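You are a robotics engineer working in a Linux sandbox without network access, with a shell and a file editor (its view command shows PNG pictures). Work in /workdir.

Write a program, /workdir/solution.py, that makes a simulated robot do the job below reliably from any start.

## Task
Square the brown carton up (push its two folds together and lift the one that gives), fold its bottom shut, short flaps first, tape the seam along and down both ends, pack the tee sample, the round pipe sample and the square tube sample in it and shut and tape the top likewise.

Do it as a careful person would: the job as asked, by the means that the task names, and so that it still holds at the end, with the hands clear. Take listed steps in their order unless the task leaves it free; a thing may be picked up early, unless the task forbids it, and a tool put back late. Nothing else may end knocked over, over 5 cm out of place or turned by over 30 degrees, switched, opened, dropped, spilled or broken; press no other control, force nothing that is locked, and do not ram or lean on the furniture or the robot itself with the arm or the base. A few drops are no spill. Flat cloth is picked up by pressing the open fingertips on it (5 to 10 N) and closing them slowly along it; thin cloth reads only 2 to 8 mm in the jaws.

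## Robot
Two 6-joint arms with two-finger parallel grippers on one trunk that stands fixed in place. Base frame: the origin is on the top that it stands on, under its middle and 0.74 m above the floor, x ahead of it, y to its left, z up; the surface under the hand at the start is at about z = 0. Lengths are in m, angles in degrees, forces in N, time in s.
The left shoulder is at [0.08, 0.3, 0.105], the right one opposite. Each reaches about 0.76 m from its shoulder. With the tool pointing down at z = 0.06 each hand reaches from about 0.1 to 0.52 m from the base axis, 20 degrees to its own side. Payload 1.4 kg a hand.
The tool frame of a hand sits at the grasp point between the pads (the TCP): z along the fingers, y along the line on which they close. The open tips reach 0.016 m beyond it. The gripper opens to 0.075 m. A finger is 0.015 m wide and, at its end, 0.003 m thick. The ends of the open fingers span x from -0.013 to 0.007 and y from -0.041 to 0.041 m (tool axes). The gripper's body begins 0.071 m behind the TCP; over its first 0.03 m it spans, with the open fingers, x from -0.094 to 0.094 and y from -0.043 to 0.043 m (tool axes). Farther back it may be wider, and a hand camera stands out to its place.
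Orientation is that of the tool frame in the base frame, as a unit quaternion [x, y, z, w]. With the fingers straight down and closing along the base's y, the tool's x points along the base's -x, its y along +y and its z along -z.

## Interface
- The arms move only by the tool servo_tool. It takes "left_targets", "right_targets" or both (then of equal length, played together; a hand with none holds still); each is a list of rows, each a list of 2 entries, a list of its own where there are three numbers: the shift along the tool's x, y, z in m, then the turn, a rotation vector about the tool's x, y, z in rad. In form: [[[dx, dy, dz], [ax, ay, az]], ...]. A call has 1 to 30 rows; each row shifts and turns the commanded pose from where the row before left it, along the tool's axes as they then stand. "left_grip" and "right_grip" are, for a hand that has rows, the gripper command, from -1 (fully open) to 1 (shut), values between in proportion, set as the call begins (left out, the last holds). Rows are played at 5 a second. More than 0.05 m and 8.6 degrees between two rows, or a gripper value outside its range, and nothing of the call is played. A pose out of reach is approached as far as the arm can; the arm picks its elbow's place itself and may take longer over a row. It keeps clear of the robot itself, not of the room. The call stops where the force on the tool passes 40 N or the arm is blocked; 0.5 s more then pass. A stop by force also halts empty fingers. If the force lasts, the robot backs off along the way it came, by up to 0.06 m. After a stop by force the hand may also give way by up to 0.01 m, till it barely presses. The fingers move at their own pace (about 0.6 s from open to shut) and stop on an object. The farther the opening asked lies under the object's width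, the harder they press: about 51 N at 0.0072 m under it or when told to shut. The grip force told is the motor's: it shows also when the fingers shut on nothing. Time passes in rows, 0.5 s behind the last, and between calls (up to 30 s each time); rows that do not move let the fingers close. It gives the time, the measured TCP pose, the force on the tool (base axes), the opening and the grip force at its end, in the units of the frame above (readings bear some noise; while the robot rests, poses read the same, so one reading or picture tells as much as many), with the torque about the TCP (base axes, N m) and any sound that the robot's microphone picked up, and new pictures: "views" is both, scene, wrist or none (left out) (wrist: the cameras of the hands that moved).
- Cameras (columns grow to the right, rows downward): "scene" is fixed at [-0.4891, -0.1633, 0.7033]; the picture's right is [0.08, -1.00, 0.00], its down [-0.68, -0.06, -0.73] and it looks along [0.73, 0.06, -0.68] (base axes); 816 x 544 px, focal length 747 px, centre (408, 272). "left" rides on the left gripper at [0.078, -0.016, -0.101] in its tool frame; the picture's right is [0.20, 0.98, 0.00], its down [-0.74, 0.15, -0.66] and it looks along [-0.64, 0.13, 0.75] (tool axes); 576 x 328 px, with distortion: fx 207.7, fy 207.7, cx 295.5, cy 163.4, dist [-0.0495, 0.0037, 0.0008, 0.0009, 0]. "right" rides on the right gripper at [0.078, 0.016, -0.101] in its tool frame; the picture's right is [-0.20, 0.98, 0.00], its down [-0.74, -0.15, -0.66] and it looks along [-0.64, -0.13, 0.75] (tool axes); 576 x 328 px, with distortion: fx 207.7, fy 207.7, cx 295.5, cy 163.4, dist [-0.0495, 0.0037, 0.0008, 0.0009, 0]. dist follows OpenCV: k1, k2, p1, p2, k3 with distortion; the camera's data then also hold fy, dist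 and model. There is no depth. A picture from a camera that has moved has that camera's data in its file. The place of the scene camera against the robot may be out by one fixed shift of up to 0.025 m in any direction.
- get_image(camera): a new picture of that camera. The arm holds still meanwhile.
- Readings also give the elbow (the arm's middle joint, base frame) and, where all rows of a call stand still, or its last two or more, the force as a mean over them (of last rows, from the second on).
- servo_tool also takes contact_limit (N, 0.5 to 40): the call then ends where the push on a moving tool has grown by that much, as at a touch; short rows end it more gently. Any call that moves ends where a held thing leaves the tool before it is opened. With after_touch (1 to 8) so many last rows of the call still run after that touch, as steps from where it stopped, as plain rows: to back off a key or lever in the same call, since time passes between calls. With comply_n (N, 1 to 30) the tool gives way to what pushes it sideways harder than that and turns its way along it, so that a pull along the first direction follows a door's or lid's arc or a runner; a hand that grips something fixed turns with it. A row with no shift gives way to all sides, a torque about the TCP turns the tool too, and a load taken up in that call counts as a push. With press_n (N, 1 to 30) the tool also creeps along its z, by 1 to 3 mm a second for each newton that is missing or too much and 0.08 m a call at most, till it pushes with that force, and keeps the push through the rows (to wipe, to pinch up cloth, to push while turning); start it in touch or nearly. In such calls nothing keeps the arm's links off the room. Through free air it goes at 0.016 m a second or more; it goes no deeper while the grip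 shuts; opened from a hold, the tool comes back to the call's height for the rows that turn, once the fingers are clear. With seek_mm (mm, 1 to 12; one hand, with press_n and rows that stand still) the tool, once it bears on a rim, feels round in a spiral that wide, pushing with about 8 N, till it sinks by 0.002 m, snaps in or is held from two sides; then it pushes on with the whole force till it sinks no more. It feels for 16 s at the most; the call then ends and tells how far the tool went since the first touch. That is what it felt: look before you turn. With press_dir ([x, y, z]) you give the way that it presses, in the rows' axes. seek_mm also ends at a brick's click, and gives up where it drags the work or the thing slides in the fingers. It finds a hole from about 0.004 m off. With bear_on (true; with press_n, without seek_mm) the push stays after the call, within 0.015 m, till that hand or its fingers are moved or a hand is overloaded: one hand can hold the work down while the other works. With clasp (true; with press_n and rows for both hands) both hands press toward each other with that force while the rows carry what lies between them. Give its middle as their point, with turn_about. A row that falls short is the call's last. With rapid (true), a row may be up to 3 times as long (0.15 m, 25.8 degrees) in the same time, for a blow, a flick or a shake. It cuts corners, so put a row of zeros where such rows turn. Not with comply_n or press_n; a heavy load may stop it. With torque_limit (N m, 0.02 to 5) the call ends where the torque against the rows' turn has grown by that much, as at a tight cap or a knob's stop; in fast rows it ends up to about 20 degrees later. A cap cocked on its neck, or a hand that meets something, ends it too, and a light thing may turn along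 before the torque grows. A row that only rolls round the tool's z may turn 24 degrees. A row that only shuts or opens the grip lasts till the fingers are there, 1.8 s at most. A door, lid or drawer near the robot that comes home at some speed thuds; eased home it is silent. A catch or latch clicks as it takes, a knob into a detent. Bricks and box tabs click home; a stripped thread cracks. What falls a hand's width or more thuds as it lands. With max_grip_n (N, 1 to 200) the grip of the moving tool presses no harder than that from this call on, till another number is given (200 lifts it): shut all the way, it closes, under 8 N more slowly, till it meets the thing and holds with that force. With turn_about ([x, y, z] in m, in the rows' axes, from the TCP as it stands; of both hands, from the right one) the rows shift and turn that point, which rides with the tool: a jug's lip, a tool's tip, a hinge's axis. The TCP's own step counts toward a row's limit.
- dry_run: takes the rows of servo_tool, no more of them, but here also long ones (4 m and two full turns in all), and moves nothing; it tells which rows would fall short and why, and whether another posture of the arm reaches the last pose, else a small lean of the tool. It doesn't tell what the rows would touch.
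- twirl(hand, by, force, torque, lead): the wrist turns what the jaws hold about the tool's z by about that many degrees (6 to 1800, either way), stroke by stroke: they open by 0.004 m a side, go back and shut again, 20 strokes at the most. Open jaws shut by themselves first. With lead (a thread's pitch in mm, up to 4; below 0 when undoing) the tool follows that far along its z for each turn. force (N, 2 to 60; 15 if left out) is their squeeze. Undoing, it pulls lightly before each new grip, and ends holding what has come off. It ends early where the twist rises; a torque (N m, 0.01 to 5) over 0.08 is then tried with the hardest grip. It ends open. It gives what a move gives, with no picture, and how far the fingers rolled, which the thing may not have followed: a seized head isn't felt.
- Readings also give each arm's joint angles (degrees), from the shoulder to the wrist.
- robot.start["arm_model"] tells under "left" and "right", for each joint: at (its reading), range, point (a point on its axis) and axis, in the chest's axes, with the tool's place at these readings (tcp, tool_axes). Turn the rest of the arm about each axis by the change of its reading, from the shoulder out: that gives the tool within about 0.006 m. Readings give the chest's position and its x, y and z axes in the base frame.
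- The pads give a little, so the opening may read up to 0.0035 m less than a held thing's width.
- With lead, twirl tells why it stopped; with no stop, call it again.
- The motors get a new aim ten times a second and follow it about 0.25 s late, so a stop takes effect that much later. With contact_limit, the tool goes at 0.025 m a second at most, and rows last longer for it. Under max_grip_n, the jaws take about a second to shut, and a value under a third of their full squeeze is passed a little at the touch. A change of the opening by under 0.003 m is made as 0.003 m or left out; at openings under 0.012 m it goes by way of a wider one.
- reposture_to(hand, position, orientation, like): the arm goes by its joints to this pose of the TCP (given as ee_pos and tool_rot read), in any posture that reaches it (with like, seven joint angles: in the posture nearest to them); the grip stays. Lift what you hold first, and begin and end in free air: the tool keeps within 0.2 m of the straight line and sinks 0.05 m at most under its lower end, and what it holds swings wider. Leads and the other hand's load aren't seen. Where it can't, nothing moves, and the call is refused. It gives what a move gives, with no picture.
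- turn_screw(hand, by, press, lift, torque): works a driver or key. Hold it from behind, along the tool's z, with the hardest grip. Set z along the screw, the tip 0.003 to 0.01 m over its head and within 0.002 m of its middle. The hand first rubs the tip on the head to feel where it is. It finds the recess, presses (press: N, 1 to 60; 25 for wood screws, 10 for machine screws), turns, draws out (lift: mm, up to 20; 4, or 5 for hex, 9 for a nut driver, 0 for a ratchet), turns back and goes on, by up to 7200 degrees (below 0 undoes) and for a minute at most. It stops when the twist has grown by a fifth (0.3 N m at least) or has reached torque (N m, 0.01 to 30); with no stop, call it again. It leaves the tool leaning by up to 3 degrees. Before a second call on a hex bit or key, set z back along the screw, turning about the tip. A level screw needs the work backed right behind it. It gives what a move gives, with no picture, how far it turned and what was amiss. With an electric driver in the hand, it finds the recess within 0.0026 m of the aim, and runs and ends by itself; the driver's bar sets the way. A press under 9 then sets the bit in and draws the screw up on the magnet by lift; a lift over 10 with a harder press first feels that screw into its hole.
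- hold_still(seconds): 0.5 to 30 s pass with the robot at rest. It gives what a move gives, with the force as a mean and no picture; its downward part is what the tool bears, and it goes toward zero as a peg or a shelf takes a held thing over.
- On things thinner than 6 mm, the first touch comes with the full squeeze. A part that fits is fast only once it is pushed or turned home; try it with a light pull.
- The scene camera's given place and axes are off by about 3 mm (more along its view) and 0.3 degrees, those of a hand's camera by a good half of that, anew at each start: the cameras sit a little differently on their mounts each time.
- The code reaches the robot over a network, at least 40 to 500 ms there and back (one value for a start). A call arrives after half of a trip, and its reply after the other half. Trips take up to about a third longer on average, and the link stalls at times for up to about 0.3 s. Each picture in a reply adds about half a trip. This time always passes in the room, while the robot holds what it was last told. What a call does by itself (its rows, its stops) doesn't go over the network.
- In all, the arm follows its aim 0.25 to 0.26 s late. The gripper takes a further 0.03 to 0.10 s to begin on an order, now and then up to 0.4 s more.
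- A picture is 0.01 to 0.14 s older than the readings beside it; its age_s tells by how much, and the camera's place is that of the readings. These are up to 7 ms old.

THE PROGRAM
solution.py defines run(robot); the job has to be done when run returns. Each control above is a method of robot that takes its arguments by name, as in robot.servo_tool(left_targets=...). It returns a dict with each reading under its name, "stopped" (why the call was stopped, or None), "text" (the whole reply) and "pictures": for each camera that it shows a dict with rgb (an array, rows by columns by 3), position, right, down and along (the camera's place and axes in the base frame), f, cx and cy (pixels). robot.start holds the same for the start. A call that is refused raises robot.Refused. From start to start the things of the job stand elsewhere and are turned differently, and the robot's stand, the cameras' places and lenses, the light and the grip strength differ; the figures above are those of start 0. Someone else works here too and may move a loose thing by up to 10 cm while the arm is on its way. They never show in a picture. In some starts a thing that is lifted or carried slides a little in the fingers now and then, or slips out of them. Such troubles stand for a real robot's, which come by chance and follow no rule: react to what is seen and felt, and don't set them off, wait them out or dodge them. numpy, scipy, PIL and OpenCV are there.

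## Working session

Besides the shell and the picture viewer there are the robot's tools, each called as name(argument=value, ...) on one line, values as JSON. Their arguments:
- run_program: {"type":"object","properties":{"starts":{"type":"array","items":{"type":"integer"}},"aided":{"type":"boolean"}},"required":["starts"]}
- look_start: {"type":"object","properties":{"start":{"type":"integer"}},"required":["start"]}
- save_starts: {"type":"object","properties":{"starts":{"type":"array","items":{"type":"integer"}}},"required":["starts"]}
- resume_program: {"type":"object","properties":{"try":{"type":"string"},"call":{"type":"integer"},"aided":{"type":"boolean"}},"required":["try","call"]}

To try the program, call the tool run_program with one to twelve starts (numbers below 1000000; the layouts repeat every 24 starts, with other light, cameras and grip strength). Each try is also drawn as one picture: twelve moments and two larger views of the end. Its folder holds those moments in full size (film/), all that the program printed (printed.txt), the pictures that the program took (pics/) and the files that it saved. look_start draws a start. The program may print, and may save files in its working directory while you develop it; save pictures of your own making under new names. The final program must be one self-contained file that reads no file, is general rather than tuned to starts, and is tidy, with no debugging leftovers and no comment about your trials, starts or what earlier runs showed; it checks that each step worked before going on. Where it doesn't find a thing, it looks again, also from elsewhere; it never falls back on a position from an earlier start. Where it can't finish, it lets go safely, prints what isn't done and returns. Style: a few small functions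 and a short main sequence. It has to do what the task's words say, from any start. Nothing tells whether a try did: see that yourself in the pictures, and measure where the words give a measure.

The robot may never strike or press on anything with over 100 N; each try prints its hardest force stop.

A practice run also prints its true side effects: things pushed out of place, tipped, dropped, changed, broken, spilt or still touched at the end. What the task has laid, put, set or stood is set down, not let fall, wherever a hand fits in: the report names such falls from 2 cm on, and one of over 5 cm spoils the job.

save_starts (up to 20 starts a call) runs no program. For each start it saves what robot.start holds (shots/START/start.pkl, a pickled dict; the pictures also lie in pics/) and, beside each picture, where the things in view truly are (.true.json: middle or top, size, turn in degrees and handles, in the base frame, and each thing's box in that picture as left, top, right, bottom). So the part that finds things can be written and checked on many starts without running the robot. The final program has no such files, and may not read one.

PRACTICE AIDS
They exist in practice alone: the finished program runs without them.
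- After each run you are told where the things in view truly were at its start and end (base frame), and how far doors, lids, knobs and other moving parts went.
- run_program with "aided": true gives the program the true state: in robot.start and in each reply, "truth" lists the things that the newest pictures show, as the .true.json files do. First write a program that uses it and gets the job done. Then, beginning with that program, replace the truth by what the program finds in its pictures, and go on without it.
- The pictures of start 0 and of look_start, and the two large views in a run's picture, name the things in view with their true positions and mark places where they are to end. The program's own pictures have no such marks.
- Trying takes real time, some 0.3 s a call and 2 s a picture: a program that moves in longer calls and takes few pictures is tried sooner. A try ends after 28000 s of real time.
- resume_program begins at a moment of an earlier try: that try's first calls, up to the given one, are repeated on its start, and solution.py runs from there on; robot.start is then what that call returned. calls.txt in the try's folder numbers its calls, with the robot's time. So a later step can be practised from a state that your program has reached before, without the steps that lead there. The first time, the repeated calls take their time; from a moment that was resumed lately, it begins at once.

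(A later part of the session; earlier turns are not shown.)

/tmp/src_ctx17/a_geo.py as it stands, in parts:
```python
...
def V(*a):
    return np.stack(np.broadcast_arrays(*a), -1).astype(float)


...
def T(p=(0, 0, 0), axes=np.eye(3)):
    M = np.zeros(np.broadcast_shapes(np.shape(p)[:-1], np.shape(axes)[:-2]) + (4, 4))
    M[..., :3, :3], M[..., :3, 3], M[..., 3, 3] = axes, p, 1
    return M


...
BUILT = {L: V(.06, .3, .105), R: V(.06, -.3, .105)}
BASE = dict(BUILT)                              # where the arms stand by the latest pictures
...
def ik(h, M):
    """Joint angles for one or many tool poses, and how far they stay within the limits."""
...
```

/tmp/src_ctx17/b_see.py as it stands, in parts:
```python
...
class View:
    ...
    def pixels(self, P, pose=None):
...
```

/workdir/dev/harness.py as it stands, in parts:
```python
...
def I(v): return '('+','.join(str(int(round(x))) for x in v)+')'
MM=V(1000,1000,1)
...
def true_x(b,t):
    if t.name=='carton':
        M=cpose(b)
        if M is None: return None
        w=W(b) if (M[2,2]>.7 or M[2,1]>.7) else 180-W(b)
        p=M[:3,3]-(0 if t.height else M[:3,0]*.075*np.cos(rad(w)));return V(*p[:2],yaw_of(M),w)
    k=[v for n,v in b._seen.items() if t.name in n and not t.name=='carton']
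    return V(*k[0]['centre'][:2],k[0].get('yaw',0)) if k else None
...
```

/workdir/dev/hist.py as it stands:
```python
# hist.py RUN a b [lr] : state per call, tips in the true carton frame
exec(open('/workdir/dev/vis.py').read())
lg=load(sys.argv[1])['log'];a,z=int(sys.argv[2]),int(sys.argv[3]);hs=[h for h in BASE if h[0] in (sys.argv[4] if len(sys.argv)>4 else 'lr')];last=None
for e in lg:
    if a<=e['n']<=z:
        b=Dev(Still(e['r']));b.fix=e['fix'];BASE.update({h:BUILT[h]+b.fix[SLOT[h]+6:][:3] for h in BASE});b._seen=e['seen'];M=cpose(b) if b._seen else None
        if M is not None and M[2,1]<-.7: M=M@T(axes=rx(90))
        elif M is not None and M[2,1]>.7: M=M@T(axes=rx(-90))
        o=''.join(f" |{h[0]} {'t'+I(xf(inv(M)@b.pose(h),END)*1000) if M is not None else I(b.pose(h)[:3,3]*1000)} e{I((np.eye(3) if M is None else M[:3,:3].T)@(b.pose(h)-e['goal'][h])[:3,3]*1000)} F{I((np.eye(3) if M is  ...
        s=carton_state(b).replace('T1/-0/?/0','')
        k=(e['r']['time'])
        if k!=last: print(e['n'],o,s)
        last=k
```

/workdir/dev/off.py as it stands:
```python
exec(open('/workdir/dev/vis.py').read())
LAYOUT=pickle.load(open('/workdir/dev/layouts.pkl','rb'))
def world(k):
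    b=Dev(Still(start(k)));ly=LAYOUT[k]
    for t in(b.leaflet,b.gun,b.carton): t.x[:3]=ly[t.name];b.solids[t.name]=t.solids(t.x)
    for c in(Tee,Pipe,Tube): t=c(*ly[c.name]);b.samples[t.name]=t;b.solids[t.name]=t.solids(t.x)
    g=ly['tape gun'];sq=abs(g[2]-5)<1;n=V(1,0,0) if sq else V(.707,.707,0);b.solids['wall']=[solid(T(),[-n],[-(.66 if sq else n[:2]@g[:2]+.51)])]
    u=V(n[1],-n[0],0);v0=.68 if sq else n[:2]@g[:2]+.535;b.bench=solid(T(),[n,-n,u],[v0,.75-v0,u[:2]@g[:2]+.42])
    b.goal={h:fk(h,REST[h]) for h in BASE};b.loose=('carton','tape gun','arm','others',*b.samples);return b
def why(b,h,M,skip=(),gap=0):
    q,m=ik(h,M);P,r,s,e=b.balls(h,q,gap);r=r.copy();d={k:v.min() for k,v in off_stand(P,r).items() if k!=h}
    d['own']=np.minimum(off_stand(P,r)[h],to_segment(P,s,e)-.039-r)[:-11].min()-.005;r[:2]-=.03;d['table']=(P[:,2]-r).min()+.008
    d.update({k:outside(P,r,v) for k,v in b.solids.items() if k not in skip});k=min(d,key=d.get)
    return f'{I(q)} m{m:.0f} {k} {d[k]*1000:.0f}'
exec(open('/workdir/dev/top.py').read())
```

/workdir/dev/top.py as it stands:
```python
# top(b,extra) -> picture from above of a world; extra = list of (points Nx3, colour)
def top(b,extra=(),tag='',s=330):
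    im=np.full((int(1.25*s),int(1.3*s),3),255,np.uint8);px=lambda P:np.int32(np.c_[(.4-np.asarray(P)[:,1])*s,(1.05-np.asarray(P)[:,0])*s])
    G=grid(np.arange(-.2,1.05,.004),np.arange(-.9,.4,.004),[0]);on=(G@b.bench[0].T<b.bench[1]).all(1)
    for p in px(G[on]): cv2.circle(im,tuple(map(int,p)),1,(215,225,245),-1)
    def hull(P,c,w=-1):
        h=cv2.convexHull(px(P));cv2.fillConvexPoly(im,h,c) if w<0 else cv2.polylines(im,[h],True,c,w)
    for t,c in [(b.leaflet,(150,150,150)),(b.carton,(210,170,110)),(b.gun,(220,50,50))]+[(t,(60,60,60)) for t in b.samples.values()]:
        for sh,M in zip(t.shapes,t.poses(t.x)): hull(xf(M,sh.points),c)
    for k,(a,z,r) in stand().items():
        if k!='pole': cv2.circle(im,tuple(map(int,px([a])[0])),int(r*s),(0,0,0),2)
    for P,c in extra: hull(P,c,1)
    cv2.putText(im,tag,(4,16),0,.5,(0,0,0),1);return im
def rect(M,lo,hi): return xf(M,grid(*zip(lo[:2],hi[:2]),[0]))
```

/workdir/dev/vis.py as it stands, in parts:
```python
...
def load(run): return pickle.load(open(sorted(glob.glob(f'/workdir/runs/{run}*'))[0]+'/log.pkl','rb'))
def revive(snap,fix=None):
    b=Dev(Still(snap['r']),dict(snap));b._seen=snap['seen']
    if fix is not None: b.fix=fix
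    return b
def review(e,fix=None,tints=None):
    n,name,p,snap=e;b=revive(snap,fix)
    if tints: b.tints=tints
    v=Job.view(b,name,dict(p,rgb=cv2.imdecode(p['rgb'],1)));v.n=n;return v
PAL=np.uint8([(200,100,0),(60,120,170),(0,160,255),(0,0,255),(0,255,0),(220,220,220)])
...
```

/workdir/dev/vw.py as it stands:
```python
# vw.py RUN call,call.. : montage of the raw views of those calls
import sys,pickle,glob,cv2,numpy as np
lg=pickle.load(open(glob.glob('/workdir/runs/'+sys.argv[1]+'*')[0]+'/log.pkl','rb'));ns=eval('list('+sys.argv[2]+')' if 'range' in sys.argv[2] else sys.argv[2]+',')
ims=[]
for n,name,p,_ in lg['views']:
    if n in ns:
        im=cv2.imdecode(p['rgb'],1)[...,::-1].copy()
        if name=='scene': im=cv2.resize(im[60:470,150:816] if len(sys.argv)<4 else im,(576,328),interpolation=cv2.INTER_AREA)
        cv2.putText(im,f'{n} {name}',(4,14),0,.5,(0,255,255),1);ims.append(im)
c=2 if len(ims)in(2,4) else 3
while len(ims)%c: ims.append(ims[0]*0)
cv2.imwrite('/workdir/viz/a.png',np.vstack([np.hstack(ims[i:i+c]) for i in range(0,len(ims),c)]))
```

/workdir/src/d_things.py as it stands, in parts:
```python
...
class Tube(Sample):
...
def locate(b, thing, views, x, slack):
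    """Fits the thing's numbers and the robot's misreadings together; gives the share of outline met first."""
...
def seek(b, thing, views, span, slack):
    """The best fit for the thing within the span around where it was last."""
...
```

```bash
cd /workdir && python3 dev/hist.py 085_start0 262 277 lr | cut -c1-200; python3 dev/hist.py 085_start10 243 252 lr | cut -c1-200; cat > /tmp/q.py <<'E'
exec(open('/workdir/dev/off.py').read())
lg=load('085_start1/'.strip('/'))
for run,calls in (('085_start12',(49,50,51)),('085_start10',(30,31,32)),('085_start10',(33,34,35)),('085_start10',(66,67,68))):
    lg=load(run);es=[e for e in lg['views'] if e[0] in calls];b=revive(es[-1][3]);vs=[review(e,b.fix) for e in es]
    t=b.leaflet;print(t.x,locate(b,t,vs,t.x,.02)[:2],seek(b,t,vs,t.span,.02)[:2],true_x(b,t))
E
python3 /tmp/q.py; python3 dev/vw.py 085_start1 23,25,27,29,31,33,35,37,39,41; sed -n 110,203p src/b_see.py
```

```text
262  |l t(-195,8,274) e(-3,1,1) F(0,1,-5) g0 |r t(40,-2,45) e(-1,-3,1) F(4,4,8) g75 W135.0 T1/0/?/0 C(215,-115,56)(-62,0,0)
263  |l t(-195,8,275) e(-3,1,2) F(0,2,-5) g0 |r t(41,-2,45) e(-1,-3,1) F(2,3,8) g75 W135.0 T1/0/?/0 C(215,-115,56)(-62,0,0)
264  |l t(-195,8,275) e(-3,1,3) F(0,1,-4) g0 |r t(41,-2,45) e(-1,-3,1) F(2,2,8) g75 W135.0 T1/0/?/0 C(215,-115,56)(-62,0,0)
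265  |l t(-242,8,252) e(-3,1,3) F(0,1,-3) g0 |r t(115,-1,71) e(-1,-2,-2) F(-4,-4,-5) g75 W92.6 T1/0/?/0 C(238,-156,79)(-62,0,0)
266  |l t(-242,8,253) e(-3,1,3) F(0,2,-3) g0 |r t(129,1,80) e(0,-1,-1) F(-4,-3,-6) g75 W92.6 T1/0/?/0 C(238,-156,79)(-62,0,0)
271  |l t(-146,6,-42) e(-8,6,-5) F(2,3,4) g0 |r t(128,-1,81) e(0,-2,0) F(-4,-2,-5) g75 W92.6 T1/0/0/0 C(238,-156,79)(-62,0,0)
272  |l t(-146,6,-40) e(-6,6,-4) F(1,1,4) g0 |r t(149,1,58) e(-7,-2,9) F(0,0,9) g75 W90.8 T1/0/0/0 C(239,-158,79)(-62,0,0)
273  |l t(-141,21,-31) e(-6,6,-4) F(1,2,2) g0 |r t(143,-8,-13) e(0,-1,-1) F(0,1,3) g0 W61.3 T1/0/0/0 C(234,-156,69)(-57,0,0)
243  |l t(-255,-21,255) e(-2,0,4) F(0,1,-4) g0 |r t(130,-8,80) e(1,-1,-1) F(-5,-4,-5) g75 W92.7  C(257,-164,79)(-63,0,0)
247  |l t(-137,-4,-40) e(-2,-1,-4) F(0,-2,5) g0 |r t(129,-9,81) e(1,-3,0) F(-5,-2,-5) g75 W92.7 T1/-0/0/0 C(257,-164,79)(-63,0,0)
248  |l t(-136,-3,-38) e(-1,0,-2) F(0,-2,5) g0 |r t(167,18,89) e(1,-3,0) F(-5,-3,-4) g75 W92.7 T1/-0/0/0 C(257,-164,79)(-63,0,0)
249  |l t(-136,-3,-38) e(-1,0,-2) F(0,-1,4) g0 |r t(145,-8,-23) e(1,-4,-1) F(0,2,2) g0 W92.7 T1/-0/0/0 C(257,-164,79)(-63,0,0)
[  0.4534   0.1197 -48.2961] (np.float64(0.38650306748466257), array([  0.4484,   0.1151, -46.4509])) (np.float64(0.39263803680981596), array([  0.4483,   0.1151, -46.4515])) [  0.449   0.115 -47.   ]
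[  0.4706  -0.2439 -93.3461] (np.float64(0.3463687150837989), array([  0.4721,  -0.2438, -93.9132])) (np.float64(0.3463687150837989), array([  0.4721,  -0.2438, -93.9132])) [  0.473  -0.237 -94.   ]
[  0.4706  -0.2439 -93.3461] (np.float64(0.34444444444444444), array([  0.4721,  -0.2438, -93.9252])) (np.float64(0.34444444444444444), array([  0.4721,  -0.2438, -93.9252])) [  0.473  -0.237 -94.   ]
[  0.4587   0.0561 -64.1665] (np.float64(0.4144736842105263), array([  0.4496,   0.0533, -63.9896])) (np.float64(0.41721854304635764), array([  0.4503,   0.0524, -64.003 ])) [  0.451   0.057 -64.   ]


def marks(shapes, poses):
    return np.concatenate([xf(M, s.points) for s, M in zip(shapes, np.moveaxis(poses, -3, 0))], -2)


def cast(shapes, poses, eye, P):
    """Colour of the first shape on the way from the eye through each point (-1: none), and how far off it is."""
    depth = np.array([entry(*solid(M, s.normals, s.offsets), eye, P - eye) for s, M in zip(shapes, poses)])
    first = depth.min(0)
    return np.where(first < np.inf, V(*[s.colour for s in shapes])[depth.argmin(0)], -1), first


def outline(view, shapes, poses):
    """The marks that lie on a visible border of colours: numbers, inner colours and outward ways in the picture."""
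    P, eye = marks(shapes, poses), view.pose[:3, 3]
    ways = np.concatenate([s.ways @ M[:3, :3].T for s, M in zip(shapes, poses)])
    mine = np.concatenate([[s.colour] * len(s.points) for s in shapes])
    side = np.cross(P - eye, ways)
    side *= (norm(P - eye, axis=1) / view.lens['f'] / (norm(side, axis=1) + 1e-9))[:, None]
    colour, depth = cast(shapes, poses, eye, P + V(-3, -.2, .2, 3)[:, None, None] * side)
    same, here = colour == mine, abs(depth - 1) < .008 / norm(P - eye, axis=1)
    sign = (same[0] & same[1] & here[1] & ~same[2] & ~same[3]) * 1 - (same[3] & same[2] & here[2] & ~same[1] & ~same[0])
    keep = np.flatnonzero(sign)
    keep = keep[~view.hidden(P[keep])]
    uv = view.pixels(P[keep])
    along = view.pixels(P[keep] + ways[keep] * 1e-3) - uv
    out = along[:, ::-1] * (1, -1) / (norm(along, axis=1)[:, None] + 1e-9)
    out *= np.sign(((view.pixels(P[keep] + side[keep] * sign[keep, None]) - uv) * out).sum(1))[:, None]
    return keep, mine[keep], uv, out


def borders(view, uv, out, mine, reach):
    """How far along the outward ways the colours end, and where they clearly do."""
    t = np.arange(-reach - 5, reach + 6)
    spots = uv[:, None] + t[:, None] * out[:, None]
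    inside = (view.at(view.colour, spots, 99) == mine[:, None]) * 1.
    inside[view.at(view.robot, spots) == 0] = .5
    step = sum(np.roll(inside, k, 1) - np.roll(inside, -k, 1) for k in (1, 2, 3, 4))[:, 5:-5]
    i = (step - abs(t[5:-5]) / reach).argmax(1)
    spots = np.float32(uv[:, None] + (t[5 + i, None] + np.arange(-3, 4))[..., None] * out[:, None])
    rgb = cv2.remap(view.rgb, spots, None, cv2.INTER_LINEAR)
    rgb = rgb - .7 * rgb.mean(-1, keepdims=True)
    drop = (rgb[:, 0] - rgb[:, -1])[:, None]
    share = np.clip(((rgb - rgb[:, -1:]) * drop).sum(-1) / ((drop * drop).sum(-1) + 1), 0, 1)
    return t[5 + i] + share.sum(1) - 3.2, step.max(1) >= 3


def refine(views, shapes, place, x, spread, slack=.02):
    """Fits the numbers x, known to within their spread (a covariance), to the outlines in the views.

    place(x) gives the poses of the shapes and of the cameras. Gives x, its spread and the share of outline met."""
    prior, start, x = inv(spread), x, x.copy()
    for stage in np.geomspace(slack, .0015, int(3 * np.log(slack / .0015))):
        poses, cameras = place(x)
        found = []
        for view, view.pose in zip(views, cameras):
            keep, mine, uv, out = outline(view, shapes, poses)
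            if len(keep):
                reach = int(4 + stage * view.lens['f'] / norm(poses[0][:3, 3] - view.pose[:3, 3]))
                off, clear = borders(view, uv, out, mine, reach)
                found.append((view, keep, out, (uv * out).sum(1) + off, clear, reach))
        if not found:
            return start, spread, 0

        def misses(x):
            poses, cameras = place(x)
            P = marks(shapes, poses)
            return np.concatenate([(view.pixels(P[keep], cameras[views.index(view)]) * out).sum(1) - seen
                                   for view, keep, out, seen, _, _ in found])

        clear = np.concatenate([f[4] for f in found])
        width = np.concatenate([np.full(len(f[1]), f[5] / 2 - .8) for f in found])
        miss, steps = misses(x), np.sqrt(np.diag(spread)) * 1e-3
        J = np.array([(misses(x + d) - miss) / d.max() for d in np.diag(steps)]).T
        change = np.zeros(len(x))
        for _ in range(6):
            weight = clear / (1 + ((miss + J @ change) / width) ** 2) ** 2 / 4
            known = J.T @ (J * weight[:, None]) + prior
            change = -np.linalg.solve(known, J.T @ (weight * miss) + prior @ (x - start))
        x += change
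    return x, inv(known), (clear & (abs(miss + J @ change) < 2)).sum() / (len(miss) + 10)


def suit(views, probes, poses):
    """How well the colours in the views suit a thing at each of the poses. A probe is points and a score per colour."""
    total = np.zeros(len(poses))
    for view in views:
        for points, scores in probes:
            P = xf(poses, points)
            uv = view.pixels(P)
            free = view.at(view.robot, uv) > norm(P - view.pose[:3, 3], axis=-1)
            total += (V(*scores)[view.at(view.colour, uv)] * free).mean(1)
    return total
```

View /workdir/viz/a.png

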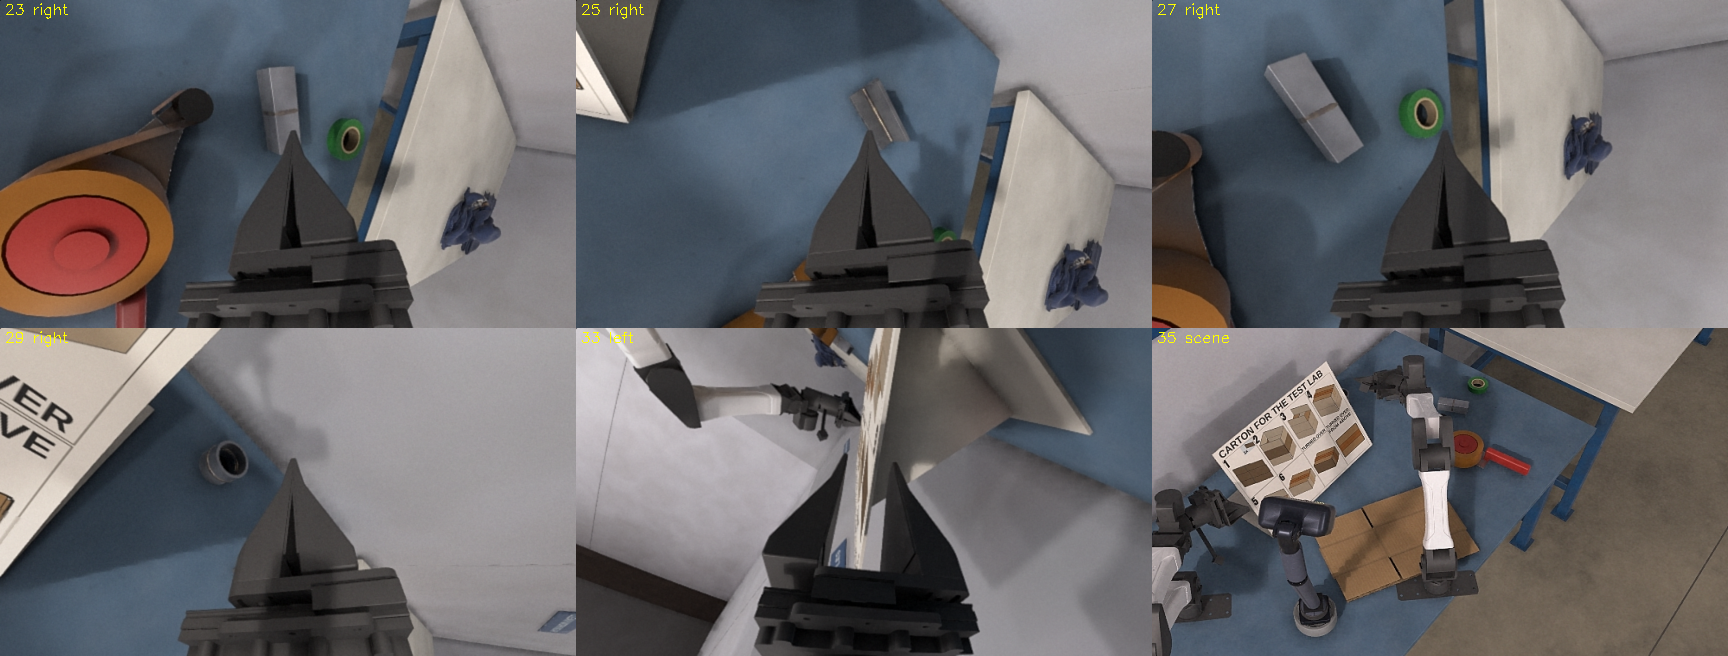

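```bash
cd /workdir && sed -i "s#glob.glob('/workdir/runs/'+sys.argv\[1\]+'\*')\[0\]#sorted(glob.glob('/workdir/runs/'+sys.argv[1]+'*'))[0]#" dev/vw.py && python3 dev/vw.py 085_start1 "range(20,42)"
```

```text
(no output)
```

View /workdir/viz/a.png

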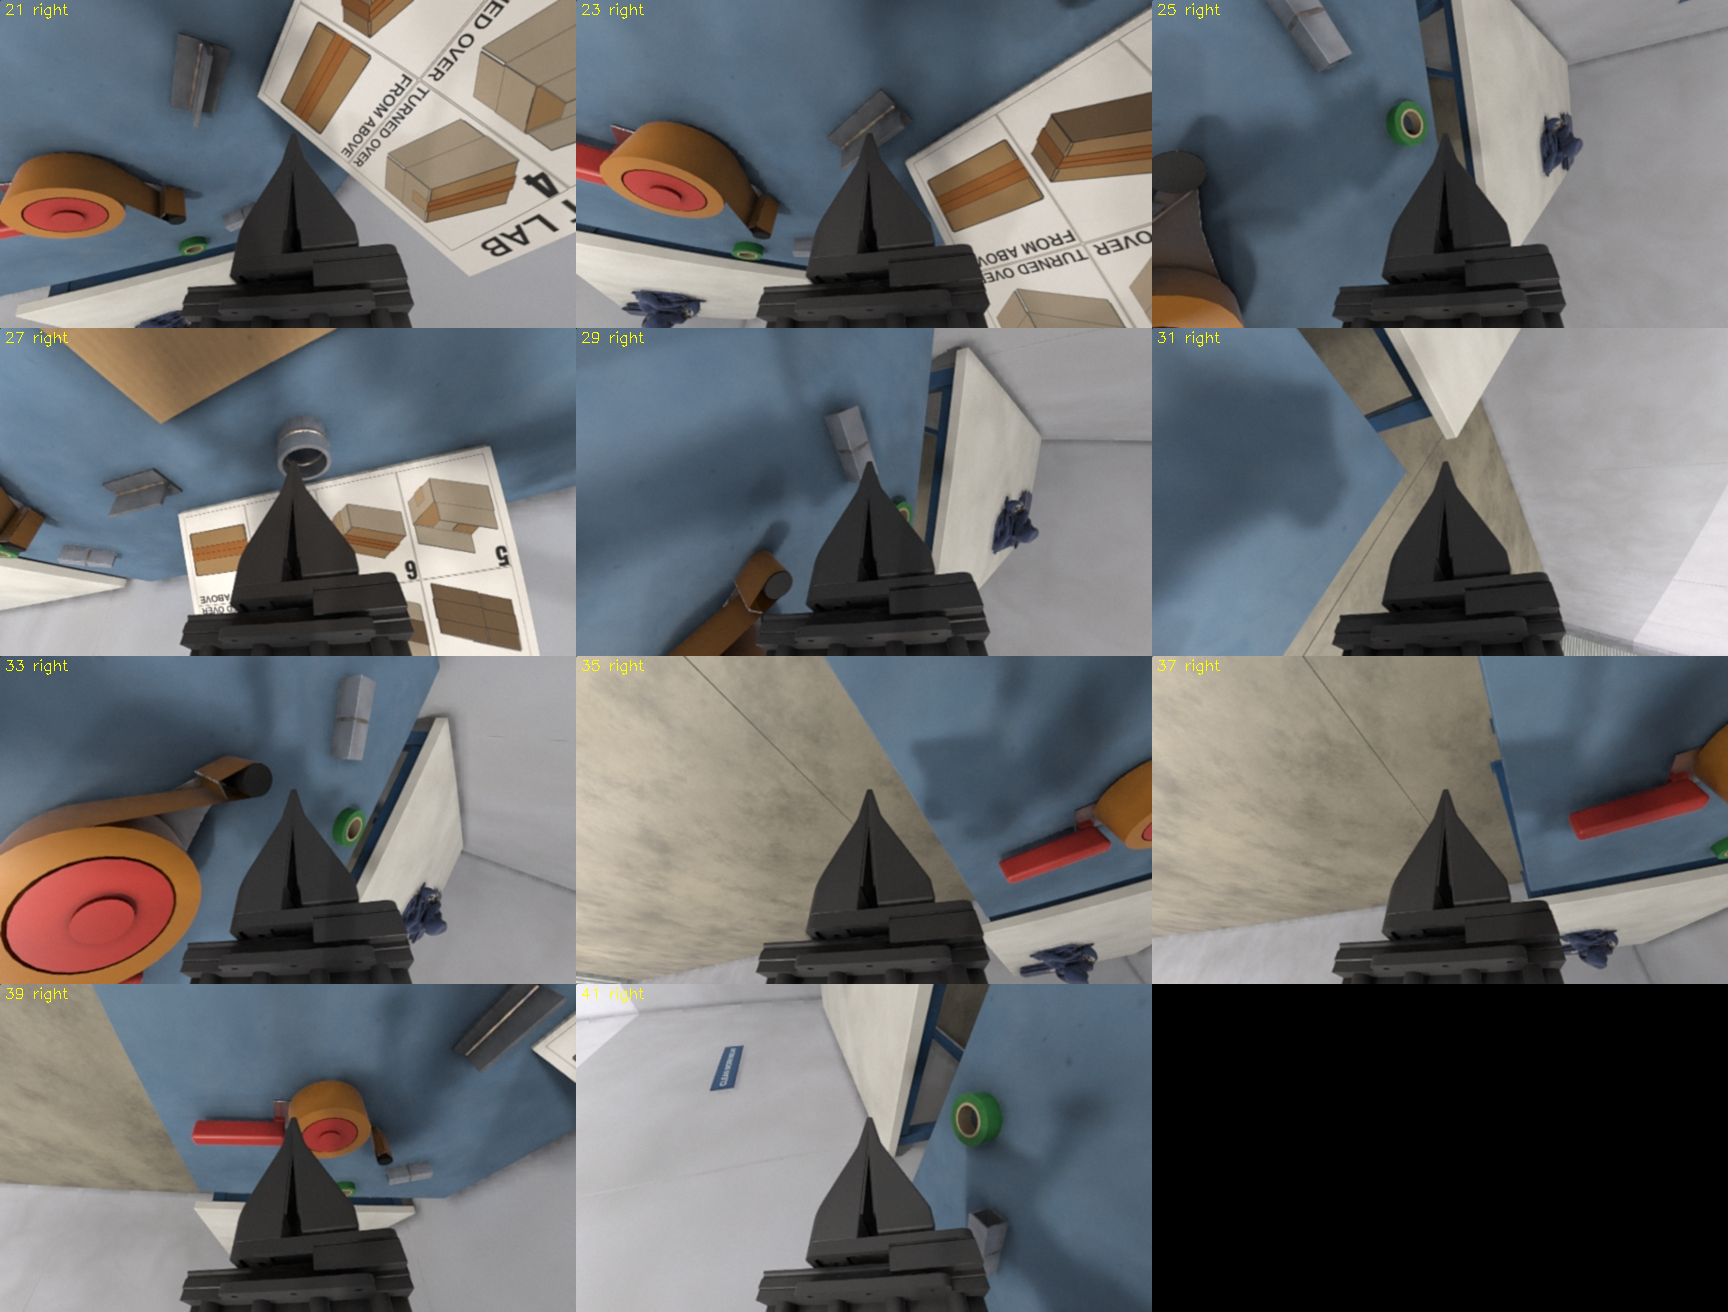

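```bash
cd /workdir && cat > /tmp/q.py <<'E'
exec(open('/workdir/dev/off.py').read())
lg=load('085_start1');ims=[]
for n in (25,29,33,41):
    e=[e for e in lg['views'] if e[0]==n][0];b=revive(e[3]);v=review(e,b.fix);t=Tube(.765,-.46,-106)
    print(n,locate(b,t,[v],t.x,.006)[:2],e[3]['tints'])
    uv=v.pixels(V(.765,-.46,.015)).astype(int);r,g,bl=np.log(cv2.GaussianBlur(v.rgb,(0,0),.8)+6).transpose(2,0,1)
    sl=np.s_[max(0,uv[1]-60):max(0,uv[1]-60)+120,uv[0]-60:uv[0]+60]
    a=np.uint8(v.rgb[sl][...,::-1].clip(0,255));c=PAL[v.colour[sl]];d=cv2.applyColorMap(np.uint8(np.clip(((r-bl)[sl]+.5)*400,0,255)),cv2.COLORMAP_JET)
    ims.append(np.vstack([cv2.resize(x,(300,300),interpolation=0) for x in(a,c,d)]))
    print((r-bl)[uv[1],uv[0]-30:uv[0]+31:4].round(2))
cv2.imwrite('viz/a.png',np.hstack(ims))
E
python3 /tmp/q.py
```

```text
25 (np.float64(0.7142857142857143), array([   0.7648,   -0.4616, -105.8135])) {'scene': (np.float64(0.2813446150519031), array([1.0216, 1.    , 1.0143])), 'right': (np.float64(0.42249428353658536), array([0.9848, 1.    , 1.0281])), 'left': (np.float64(0.2744220020325203), array([0.9809, 1.    , 1.0079]))}
[-0.36 -0.24 -0.16 -0.18 -0.19 -0.16  0.01  0.05  0.07 -0.   -0.05 -0.08 -0.09 -0.11 -0.28 -0.39]
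29 (np.float64(0.7727272727272727), array([   0.7643,   -0.4652, -105.6204])) {'scene': (np.float64(0.2813446150519031), array([1.0216, 1.    , 1.0143])), 'right': (np.float64(0.4742282774390244), array([0.9872, 1.    , 1.0222])), 'left': (np.float64(0.2744220020325203), array([0.9809, 1.    , 1.0079]))}
[-0.4  -0.38 -0.39 -0.31 -0.14 -0.14 -0.14 -0.1  -0.09 -0.08 -0.03  0.03 -0.18 -0.39 -0.38 -0.36]
33 (np.float64(0.819672131147541), array([   0.765 ,   -0.4609, -105.0218])) {'scene': (np.float64(0.2813446150519031), array([1.0216, 1.    , 1.0143])), 'right': (np.float64(0.4742282774390244), array([0.9872, 1.    , 1.0222])), 'left': (np.float64(0.2744220020325203), array([0.9809, 1.    , 1.0079]))}
[-0.37 -0.38 -0.36 -0.32 -0.06 -0.07 -0.04  0.01 -0.01  0.05  0.02 -0.03 -0.22 -0.39 -0.4  -0.41]
41 (np.float64(0.59375), array([   0.7678,   -0.4599, -105.5408])) {'scene': (np.float64(0.2813446150519031), array([1.0216, 1.    , 1.0143])), 'right': (np.float64(0.4742282774390244), array([0.9872, 1.    , 1.0222])), 'left': (np.float64(0.2744220020325203), array([0.9809, 1.    , 1.0079]))}
[-0.01 -0.01 -0.02 -0.01 -0.01 -0.02 -0.06 -0.11 -0.15 -0.17 -0.16 -0.15 -0.18 -0.39 -0.37 -0.37]
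```

View /workdir/viz/a.png

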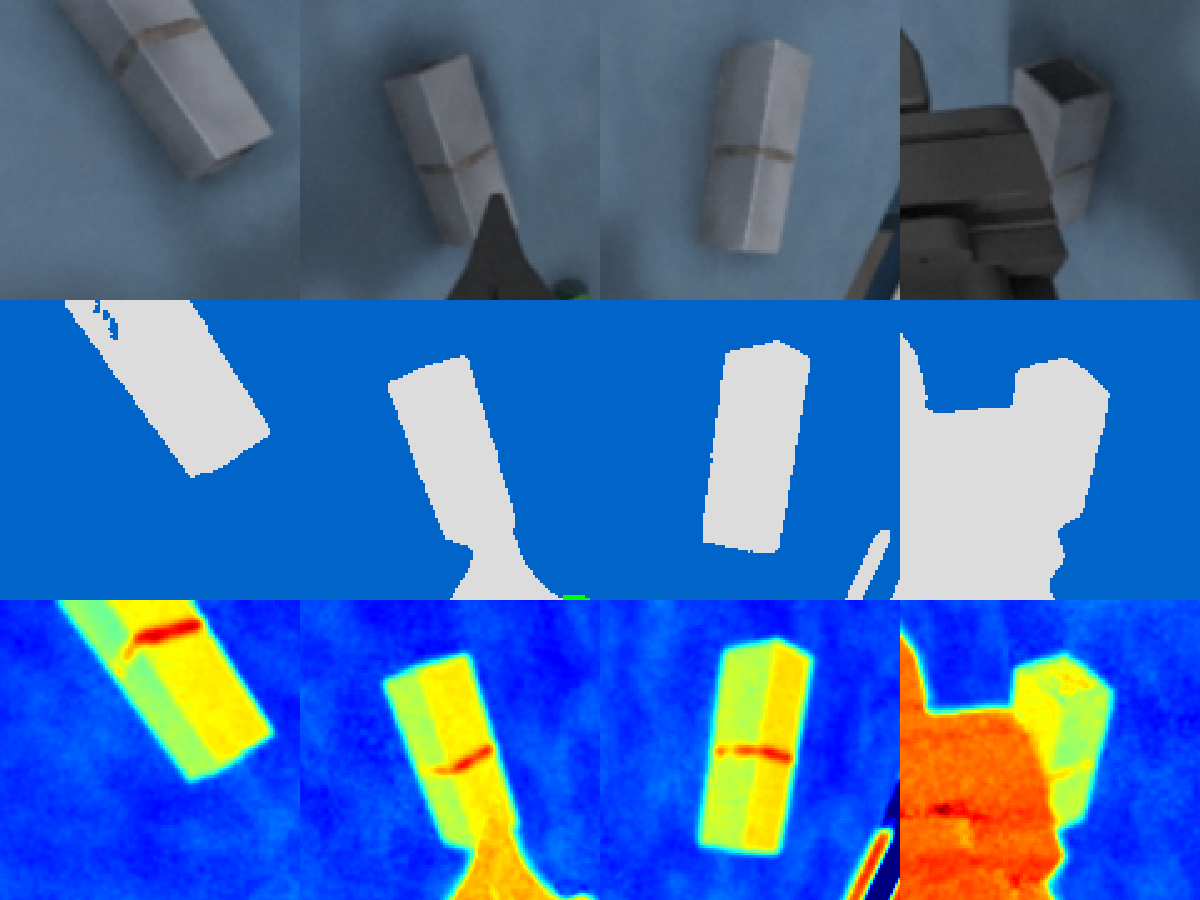

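```bash
cd /workdir && cat > /tmp/q.py <<'E'
exec(open('/workdir/dev/off.py').read())
lg=load('085_start1');G=lambda n:[e for e in lg['views'] if e[0]==n][0]
for n,p in ((29,(.77,-.465)),(41,(.8,-.67))):
  b=revive(G(n)[3])
  for ns in ((n,21 if n==29 else 39),(n,)):
    vs=[review(G(k),b.fix) for k in ns]
    for kind in (Tee,Pipe,Tube):
        t=kind(*p,0);f=seek(b,t,vs,(.04,.04,90),.006);print(ns,kind.name,round(f[0],2),I(f[1]*MM))
E
python3 /tmp/q.py
```

```text
(29, 21) tee sample 0.76 (774,-464,74)
(29, 21) round pipe sample 0.26 (776,-447,4)
(29, 21) square tube sample 0.69 (764,-465,74)
(29,) tee sample 0.76 (774,-464,74)
(29,) round pipe sample 0.26 (776,-447,4)
(29,) square tube sample 0.77 (764,-465,74)
(41, 39) tee sample 0.37 (842,-704,-45)
(41, 39) round pipe sample 0.24 (829,-692,-45)
(41, 39) square tube sample 0.6 (838,-672,46)
(41,) tee sample 0.37 (841,-704,-45)
(41,) round pipe sample 0.24 (829,-692,-45)
(41,) square tube sample 0.6 (838,-672,45)
```

```bash
cd /workdir && python3 dev/hist.py 085_start10 505 533 lr | cut -c1-200; echo; python3 dev/hist.py 085_start10 626 645 lr | cut -c1-200; cat dev/hist.py
```

```text
505  |l t(-22,74,154) e(0,-1,5) F(1,0,3) g40 |r t(-27,-102,32) e(1,-1,-3) F(-1,-1,-3) g0 W87.5 B95/95/-0/0 T1/0/0/1 C(305,-202,127)(-46,0,-90)
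506  |l t(-23,75,148) e(0,-1,0) F(1,0,4) g40 |r t(-27,-102,32) e(1,-1,-3) F(-2,-2,-3) g0 W87.5 B95/95/-0/0 T1/0/0/1 C(305,-202,127)(-46,0,-90)
507  |l t(-24,75,152) e(-2,-1,4) F(-10,2,-9) g40 |r t(-27,-101,37) e(1,0,2) F(1,-3,-4) g0 W87.5 B95/95/-0/0 T1/0/0/1 C(305,-202,127)(-46,0,-90)
508  |l t(-24,77,149) e(-2,1,1) F(1,-2,3) g40 |r t(-29,-101,35) e(-1,0,1) F(1,-4,2) g0 W87.5 B95/95/-0/0 T1/0/0/1 C(305,-202,127)(-46,0,-90)
509  |l t(-23,76,147) e(0,-1,-1) F(1,-2,5) g40 |r t(-29,-101,35) e(-1,0,0) F(1,-5,3) g0 W87.5 B95/95/-0/0 T1/0/0/1 C(305,-202,127)(-46,0,-90)
510  |l t(-22,75,146) e(0,-1,-2) F(1,-1,5) g40 |r t(-30,-81,37) e(-2,1,2) F(2,-5,3) g0 W87.5 B95/95/-0/0 T1/0/0/1 C(305,-202,127)(-46,0,-90)
511  |l t(-20,57,89) e(3,-1,-18) F(12,-2,7) g40 |r t(-30,-81,37) e(-1,1,2) F(2,-3,4) g0 W87.5 B95/95/-0/0 T1/0/0/1 C(305,-202,127)(-46,0,-90)
512  |l t(-20,47,91) e(1,-1,-15) F(-6,8,-7) g41 |r t(-30,-79,38) e(-1,1,2) F(1,-4,2) g0 W87.4 B95/95/-0/7 T1/0/-0/1 C(303,-201,127)(-44,0,-89)
513  |l t(-20,47,92) e(0,-2,-9) F(-4,9,-7) g41 |r t(-29,-79,38) e(0,1,2) F(-1,-3,2) g0 W87.4 B95/95/-0/7 T1/0/-1/1 C(304,-200,130)(-44,0,-87)
514  |l t(-21,43,92) e(-2,5,-4) F(-3,12,-5) g41 |r t(-29,-79,38) e(-1,1,2) F(-1,-5,5) g0 W87.4 B95/95/-0/11 T1/0/-2/1 C(304,-198,131)(-43,0,-86)
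515  |l t(-20,43,92) e(-2,4,-4) F(-6,12,-5) g41 |r t(-29,-79,37) e(0,1,2) F(-2,-4,5) g0 W87.6 B95/95/-0/11 T1/0/-2/1 C(304,-198,132)(-43,0,-86)
516  |l t(-21,38,90) e(-4,11,-1) F(0,11,6) g41 |r t(-28,-79,37) e(0,0,1) F(-2,-3,5) g0 W88.1 B95/95/-0/16 T1/0/-1/1 C(303,-198,131)(-43,0,-86)
518  |l t(-21,34,89) e(-2,7,-2) F(1,12,7) g41 |r t(-29,-79,37) e(0,0,1) F(-2,-5,5) g0 W87.5 B95/95/-0/22 T1/0/-1/1 C(303,-199,131)(-43,0,-87)
520  |l t(-21,23,81) e(-2,6,-4) F(2,10,8) g41 |r t(-27,-79,32) e(2,-2,-3) F(-2,-4,4) g0 W87.4 B95/95/-0/43 T1/0/5/1 C(301,-201,128)(-43,0,-88)
522  |l t(-21,19,77) e(-2,2,-8) F(5,10,8) g41 |r t(-27,-79,33) e(2,-2,-3) F(0,-3,5) g0 W87.4 B95/95/-0/52 T1/0/5/1 C(301,-201,128)(-43,0,-89)
524  |l t(-36,-43,49) e(-16,-46,-27) F(2,0,4) g40 |r t(-27,-80,34) e(1,1,-1) F(2,-2,4) g0 W87.5 B95/95/-0/31 T1/0/1/1 C(302,-200,127)(-43,0,-90)
525  |l t(-28,-24,50) e(-8,-28,-26) F(3,-2,1) g40 |r t(-27,-79,34) e(1,1,0) F(2,-1,3) g0 W87.5 B95/95/-0/31 T1/0/1/1 C(302,-200,127)(-43,0,-90)
526  |l t(-19,-1,41) e(-3,9,-23) F(10,-5,5) g40 |r t(-17,-92,35) e(1,1,0) F(1,-2,2) g0 W87.5 B95/95/-0/29 T1/0/1/1 C(307,-190,127)(-48,0,-90)
527  |l t(-14,-5,40) e(1,6,-23) F(11,-5,5) g40 |r t(-17,-92,35) e(1,0,0) F(0,2,2) g0 W87.5 B95/95/-0/29 T1/0/1/1 C(307,-190,127)(-48,0,-90)
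528  |l t(-14,0,31) e(1,12,-19) F(12,-5,5) g40 |r t(-19,-93,35) e(-2,0,0) F(2,0,1) g0 W87.5 B98/95/-0/28 T1/0/1/1 C(307,-189,127)(-48,0,-90)
529  |l t(-13,-2,31) e(2,10,-19) F(10,-5,5) g40 |r t(-19,-93,35) e(-2,0,0) F(0,-1,2) g0 W87.5 B98/95/-0/28 T1/0/1/1 C(307,-189,127)(-48,0,-90)
530  |l t(-13,-7,32) e(2,5,-19) F(8,-3,2) g40 |r t(-18,-94,33) e(-1,-1,-2) F(0,-2,0) g0 W87.4 B98/95/-0/28 T1/0/1/1 C(307,-189,127)(-48,0,-90)
531  |l t(-13,-8,32) e(2,5,-18) F(7,-3,2) g40 |r t(-18,-94,33) e(-1,-1,-2) F(0,-2,0) g0 W87.4 B98/95/-0/28 T1/0/1/1 C(307,-189,127)(-48,0,-90)
532  |l t(-12,0,154) e(2,-5,22) F(-9,3,-4) g40 |r t(-16,-94,32) e(1,-1,-3) F(0,3,1) g0 W87.4 B96/95/-0/28 T1/0/1/1 C(307,-189,127)(-48,0,-90)
533  |l t(-17,2,137) e(-2,-3,6) F(-8,3,-7) g40 |r t(-11,-114,32) e(5,-2,-3) F(-2,3,-5) g0 W87.4 B96/95/-0/28 T1/0/1/1 C(307,-189,127)(-48,0,-90)

626  |l t(-25,28,153) e(-3,0,6) F(-11,4,-10) g40 |r t(-27,-103,32) e(1,-3,-3) F(-1,3,-1) g0 W87.5 B95/95/-0/28 T1/0/1/1 C(307,-189,127)(-48,0,-90)
627  |l t(-25,28,153) e(-4,-1,6) F(-10,2,-9) g40 |r t(-27,-103,32) e(1,-3,-3) F(-2,3,-1) g0 W87.5 B95/95/-0/28 T1/0/1/1 C(307,-189,127)(-48,0,-90)
628  |l t(-22,27,148) e(0,-2,2) F(-10,1,-7) g40 |r t(-28,-101,35) e(0,0,0) F(1,-4,-1) g0 W87.5 B95/95/-0/28 T1/0/1/1 C(307,-189,127)(-48,0,-90)
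629  |l t(-22,28,144) e(-1,-1,-2) F(4,-3,6) g40 |r t(-26,-99,36) e(1,1,1) F(2,-5,0) g0 W87.5 B95/95/-0/28 T1/0/1/1 C(307,-189,127)(-48,0,-90)
630  |l t(-20,29,148) e(1,1,1) F(-5,1,-5) g40 |r t(-26,-99,36) e(1,1,1) F(2,-4,-1) g0 W87.5 B95/95/-0/28 T1/0/1/1 C(307,-189,127)(-48,0,-90)
631  |l t(-20,30,149) e(2,1,2) F(-1,-1,0) g40 |r t(-31,-80,39) e(-3,1,4) F(2,-4,3) g0 W87.5 B95/95/-0/28 T1/0/1/1 C(307,-189,127)(-48,0,-90)
632  |l t(-17,34,93) e(4,2,-10) F(10,-4,7) g40 |r t(-28,-80,39) e(0,1,4) F(3,-4,3) g0 W87.5 B95/95/-0/34 T1/0/1/1 C(307,-189,127)(-48,0,-90)
633  |l t(-19,18,81) e(3,-3,-14) F(7,4,7) g40 |r t(-28,-79,39) e(0,2,4) F(-1,-5,1) g0 W87.7 B95/95/-0/54 T1/0/1/1 C(307,-189,127)(-48,0,-90)
634  |l t(-19,17,82) e(2,-3,-14) F(2,4,3) g40 |r t(-27,-79,39) e(0,2,4) F(2,-5,3) g0 W87.8 B95/95/-0/54 T1/0/1/1 C(307,-189,127)(-48,0,-90)
635  |l t(-20,13,76) e(-1,0,-11) F(9,2,9) g41 |r t(-24,-79,37) e(1,1,2) F(2,-6,3) g0 W88.9 B95/95/-0/62 T1/0/2/1 C(305,-188,126)(-47,0,-90)
636  |l t(-20,13,76) e(-1,0,-11) F(9,2,7) g41 |r t(-24,-79,37) e(1,1,1) F(-1,-3,3) g0 W88.9 B95/95/-0/63 T1/0/2/1 C(305,-188,127)(-47,0,-90)
637  |l t(-25,1,68) e(-7,-4,-7) F(9,-1,9) g40 |r t(-23,-80,36) e(1,0,1) F(-1,-3,3) g0 W89.4 B95/95/-0/76 T1/0/2/1 C(304,-188,126)(-47,0,-90)
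638  |l t(-26,0,68) e(-7,-5,-8) F(3,0,6) g40 |r t(-23,-80,35) e(1,0,0) F(1,-4,3) g0 W89.4 B95/95/-0/77 T1/0/2/1 C(304,-188,126)(-47,0,-90)
639  |l t(-22,0,58) e(-4,-1,-6) F(8,-3,9) g40 |r t(-24,-80,35) e(1,0,0) F(1,-4,3) g0 W89.4 B95/95/-0/88 T1/0/2/1 C(304,-188,126)(-47,0,-90)
640  |l t(-22,0,58) e(-3,-1,-5) F(7,-2,9) g40 |r t(-24,-80,35) e(1,0,0) F(1,-3,2) g0 W89.4 B95/95/-0/88 T1/0/2/1 C(304,-188,126)(-47,0,-90)
641  |l t(-18,11,57) e(0,11,6) F(8,-4,9) g40 |r t(-26,-81,33) e(-1,-1,-2) F(-2,1,2) g0 W89.4 B95/95/-0/88 T1/0/2/1 C(304,-188,126)(-47,0,-90)
642  |l t(-16,8,55) e(2,8,4) F(6,-2,9) g40 |r t(-26,-82,32) e(-1,-1,-2) F(1,-2,1) g0 W89.4 B95/95/-0/90 T1/0/2/1 C(304,-188,126)(-47,0,-90)
643  |l t(-17,3,55) e(1,3,4) F(6,-2,8) g40 |r t(-28,-81,32) e(-3,-1,-3) F(3,-4,1) g0 W89.4 B95/95/-0/91 T1/0/2/1 C(304,-188,126)(-47,0,-90)
644  |l t(-17,2,55) e(1,3,4) F(5,-2,8) g40 |r t(-27,-81,32) e(-2,-1,-3) F(2,-2,1) g0 W89.4 B95/95/-0/91 T1/0/2/1 C(304,-188,126)(-47,0,-90)
645  |l t(-20,15,141) e(-2,-3,10) F(-11,5,-9) g40 |r t(-23,-83,32) e(2,-2,-3) F(-1,0,2) g0 W89.4 B95/95/-0/53 T1/0/2/1 C(304,-188,127)(-47,0,-90)
# hist.py RUN a b [lr] : state per call, tips in the true carton frame
exec(open('/workdir/dev/vis.py').read())
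lg=load(sys.argv[1])['log'];a,z=int(sys.argv[2]),int(sys.argv[3]);hs=[h for h in BASE if h[0] in (sys.argv[4] if len(sys.argv)>4 else 'lr')];last=None
for e in lg:
    if a<=e['n']<=z:
        b=Dev(Still(e['r']));b.fix=e['fix'];BASE.update({h:BUILT[h]+b.fix[SLOT[h]+6:][:3] for h in BASE});b._seen=e['seen'];M=cpose(b) if b._seen else None
        if M is not None and M[2,1]<-.7: M=M@T(axes=rx(90))
        elif M is not None and M[2,1]>.7: M=M@T(axes=rx(-90))
        o=''.join(f" |{h[0]} {'t'+I(xf(inv(M)@b.pose(h),END)*1000) if M is not None else I(b.pose(h)[:3,3]*1000)} e{I((np.eye(3) if M is None else M[:3,:3].T)@(b.pose(h)-e['goal'][h])[:3,3]*1000)} F{I((np.eye(3) if M is None else M[:3,:3].T)@b.force(h))} g{b.gap(h)*1000:.0f}" for h in hs)
        s=carton_state(b).replace('T1/-0/?/0','')
        k=(e['r']['time'])
        if k!=last: print(e['n'],o,s)
        last=k
```

```bash
cd /workdir && ls runs | tail -45 | tr '\n' ' '; cat > /tmp/fr.py <<'E'
exec(open('/workdir/dev/off.py').read())
import os
D={}
for d in sorted(glob.glob('/workdir/runs/0[67-9]*')):
    if not os.path.exists(d+'/log.pkl'): continue
    try: lg=pickle.load(open(d+'/log.pkl','rb'))
    except Exception: continue
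    k=int(d.split('start')[1].split('_')[0]);seen=set()
    for e in lg.get('views',[]):
        s=e[3];r=s['r']
        if 'sent' not in s or 'side' not in s: continue
        for h in BASE:
            if s['push'][h]: continue
            BASE.update(BUILT)
            M=T(r[h+'_ee_pos'],Rotation.from_quat(r[h+'_tool_rot']).as_matrix());q=ik(h,M)[0];a=ik(h,s['sent'][h])[0]
            key=(h,tuple(a.round(2)))
            if key in seen: continue
            seen.add(key);D.setdefault((k,h),[]).append(np.r_[q,a-q,s['side'][h],s['bias'][h]])
pickle.dump(D,open('/tmp/fr.pkl','wb'));print({k:len(v) for k,v in D.items()})
E
timeout 550 python3 /tmp/fr.py
```

```text
059_start12 060_start12 061_start12 062_start12 064_start0 064_start12 064_start13 064_start34 065_start0 065_start1 065_start12 065_start19 065_start22 065_start23 066_start0 066_start12 066_start16 066_start19 066_start22 067_start0 067_start12 067_start17 067_start2 068_start12 068_start2 069_start12 070_start12 071_start12 072_start12 073_start12 074_start12 075_start12 076_start12 077_start12 078_start12 079_start12 080_start12 081_start12 082_start12 083_start12 084_start12 085_start0 085_start1 085_start10 085_start12 Traceback (most recent call last):
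  File "/tmp/fr.py", line 9, in <module>
    for e in lg.get('views',[]):
             ^^^^^^
AttributeError: 'list' object has no attribute 'get'
```

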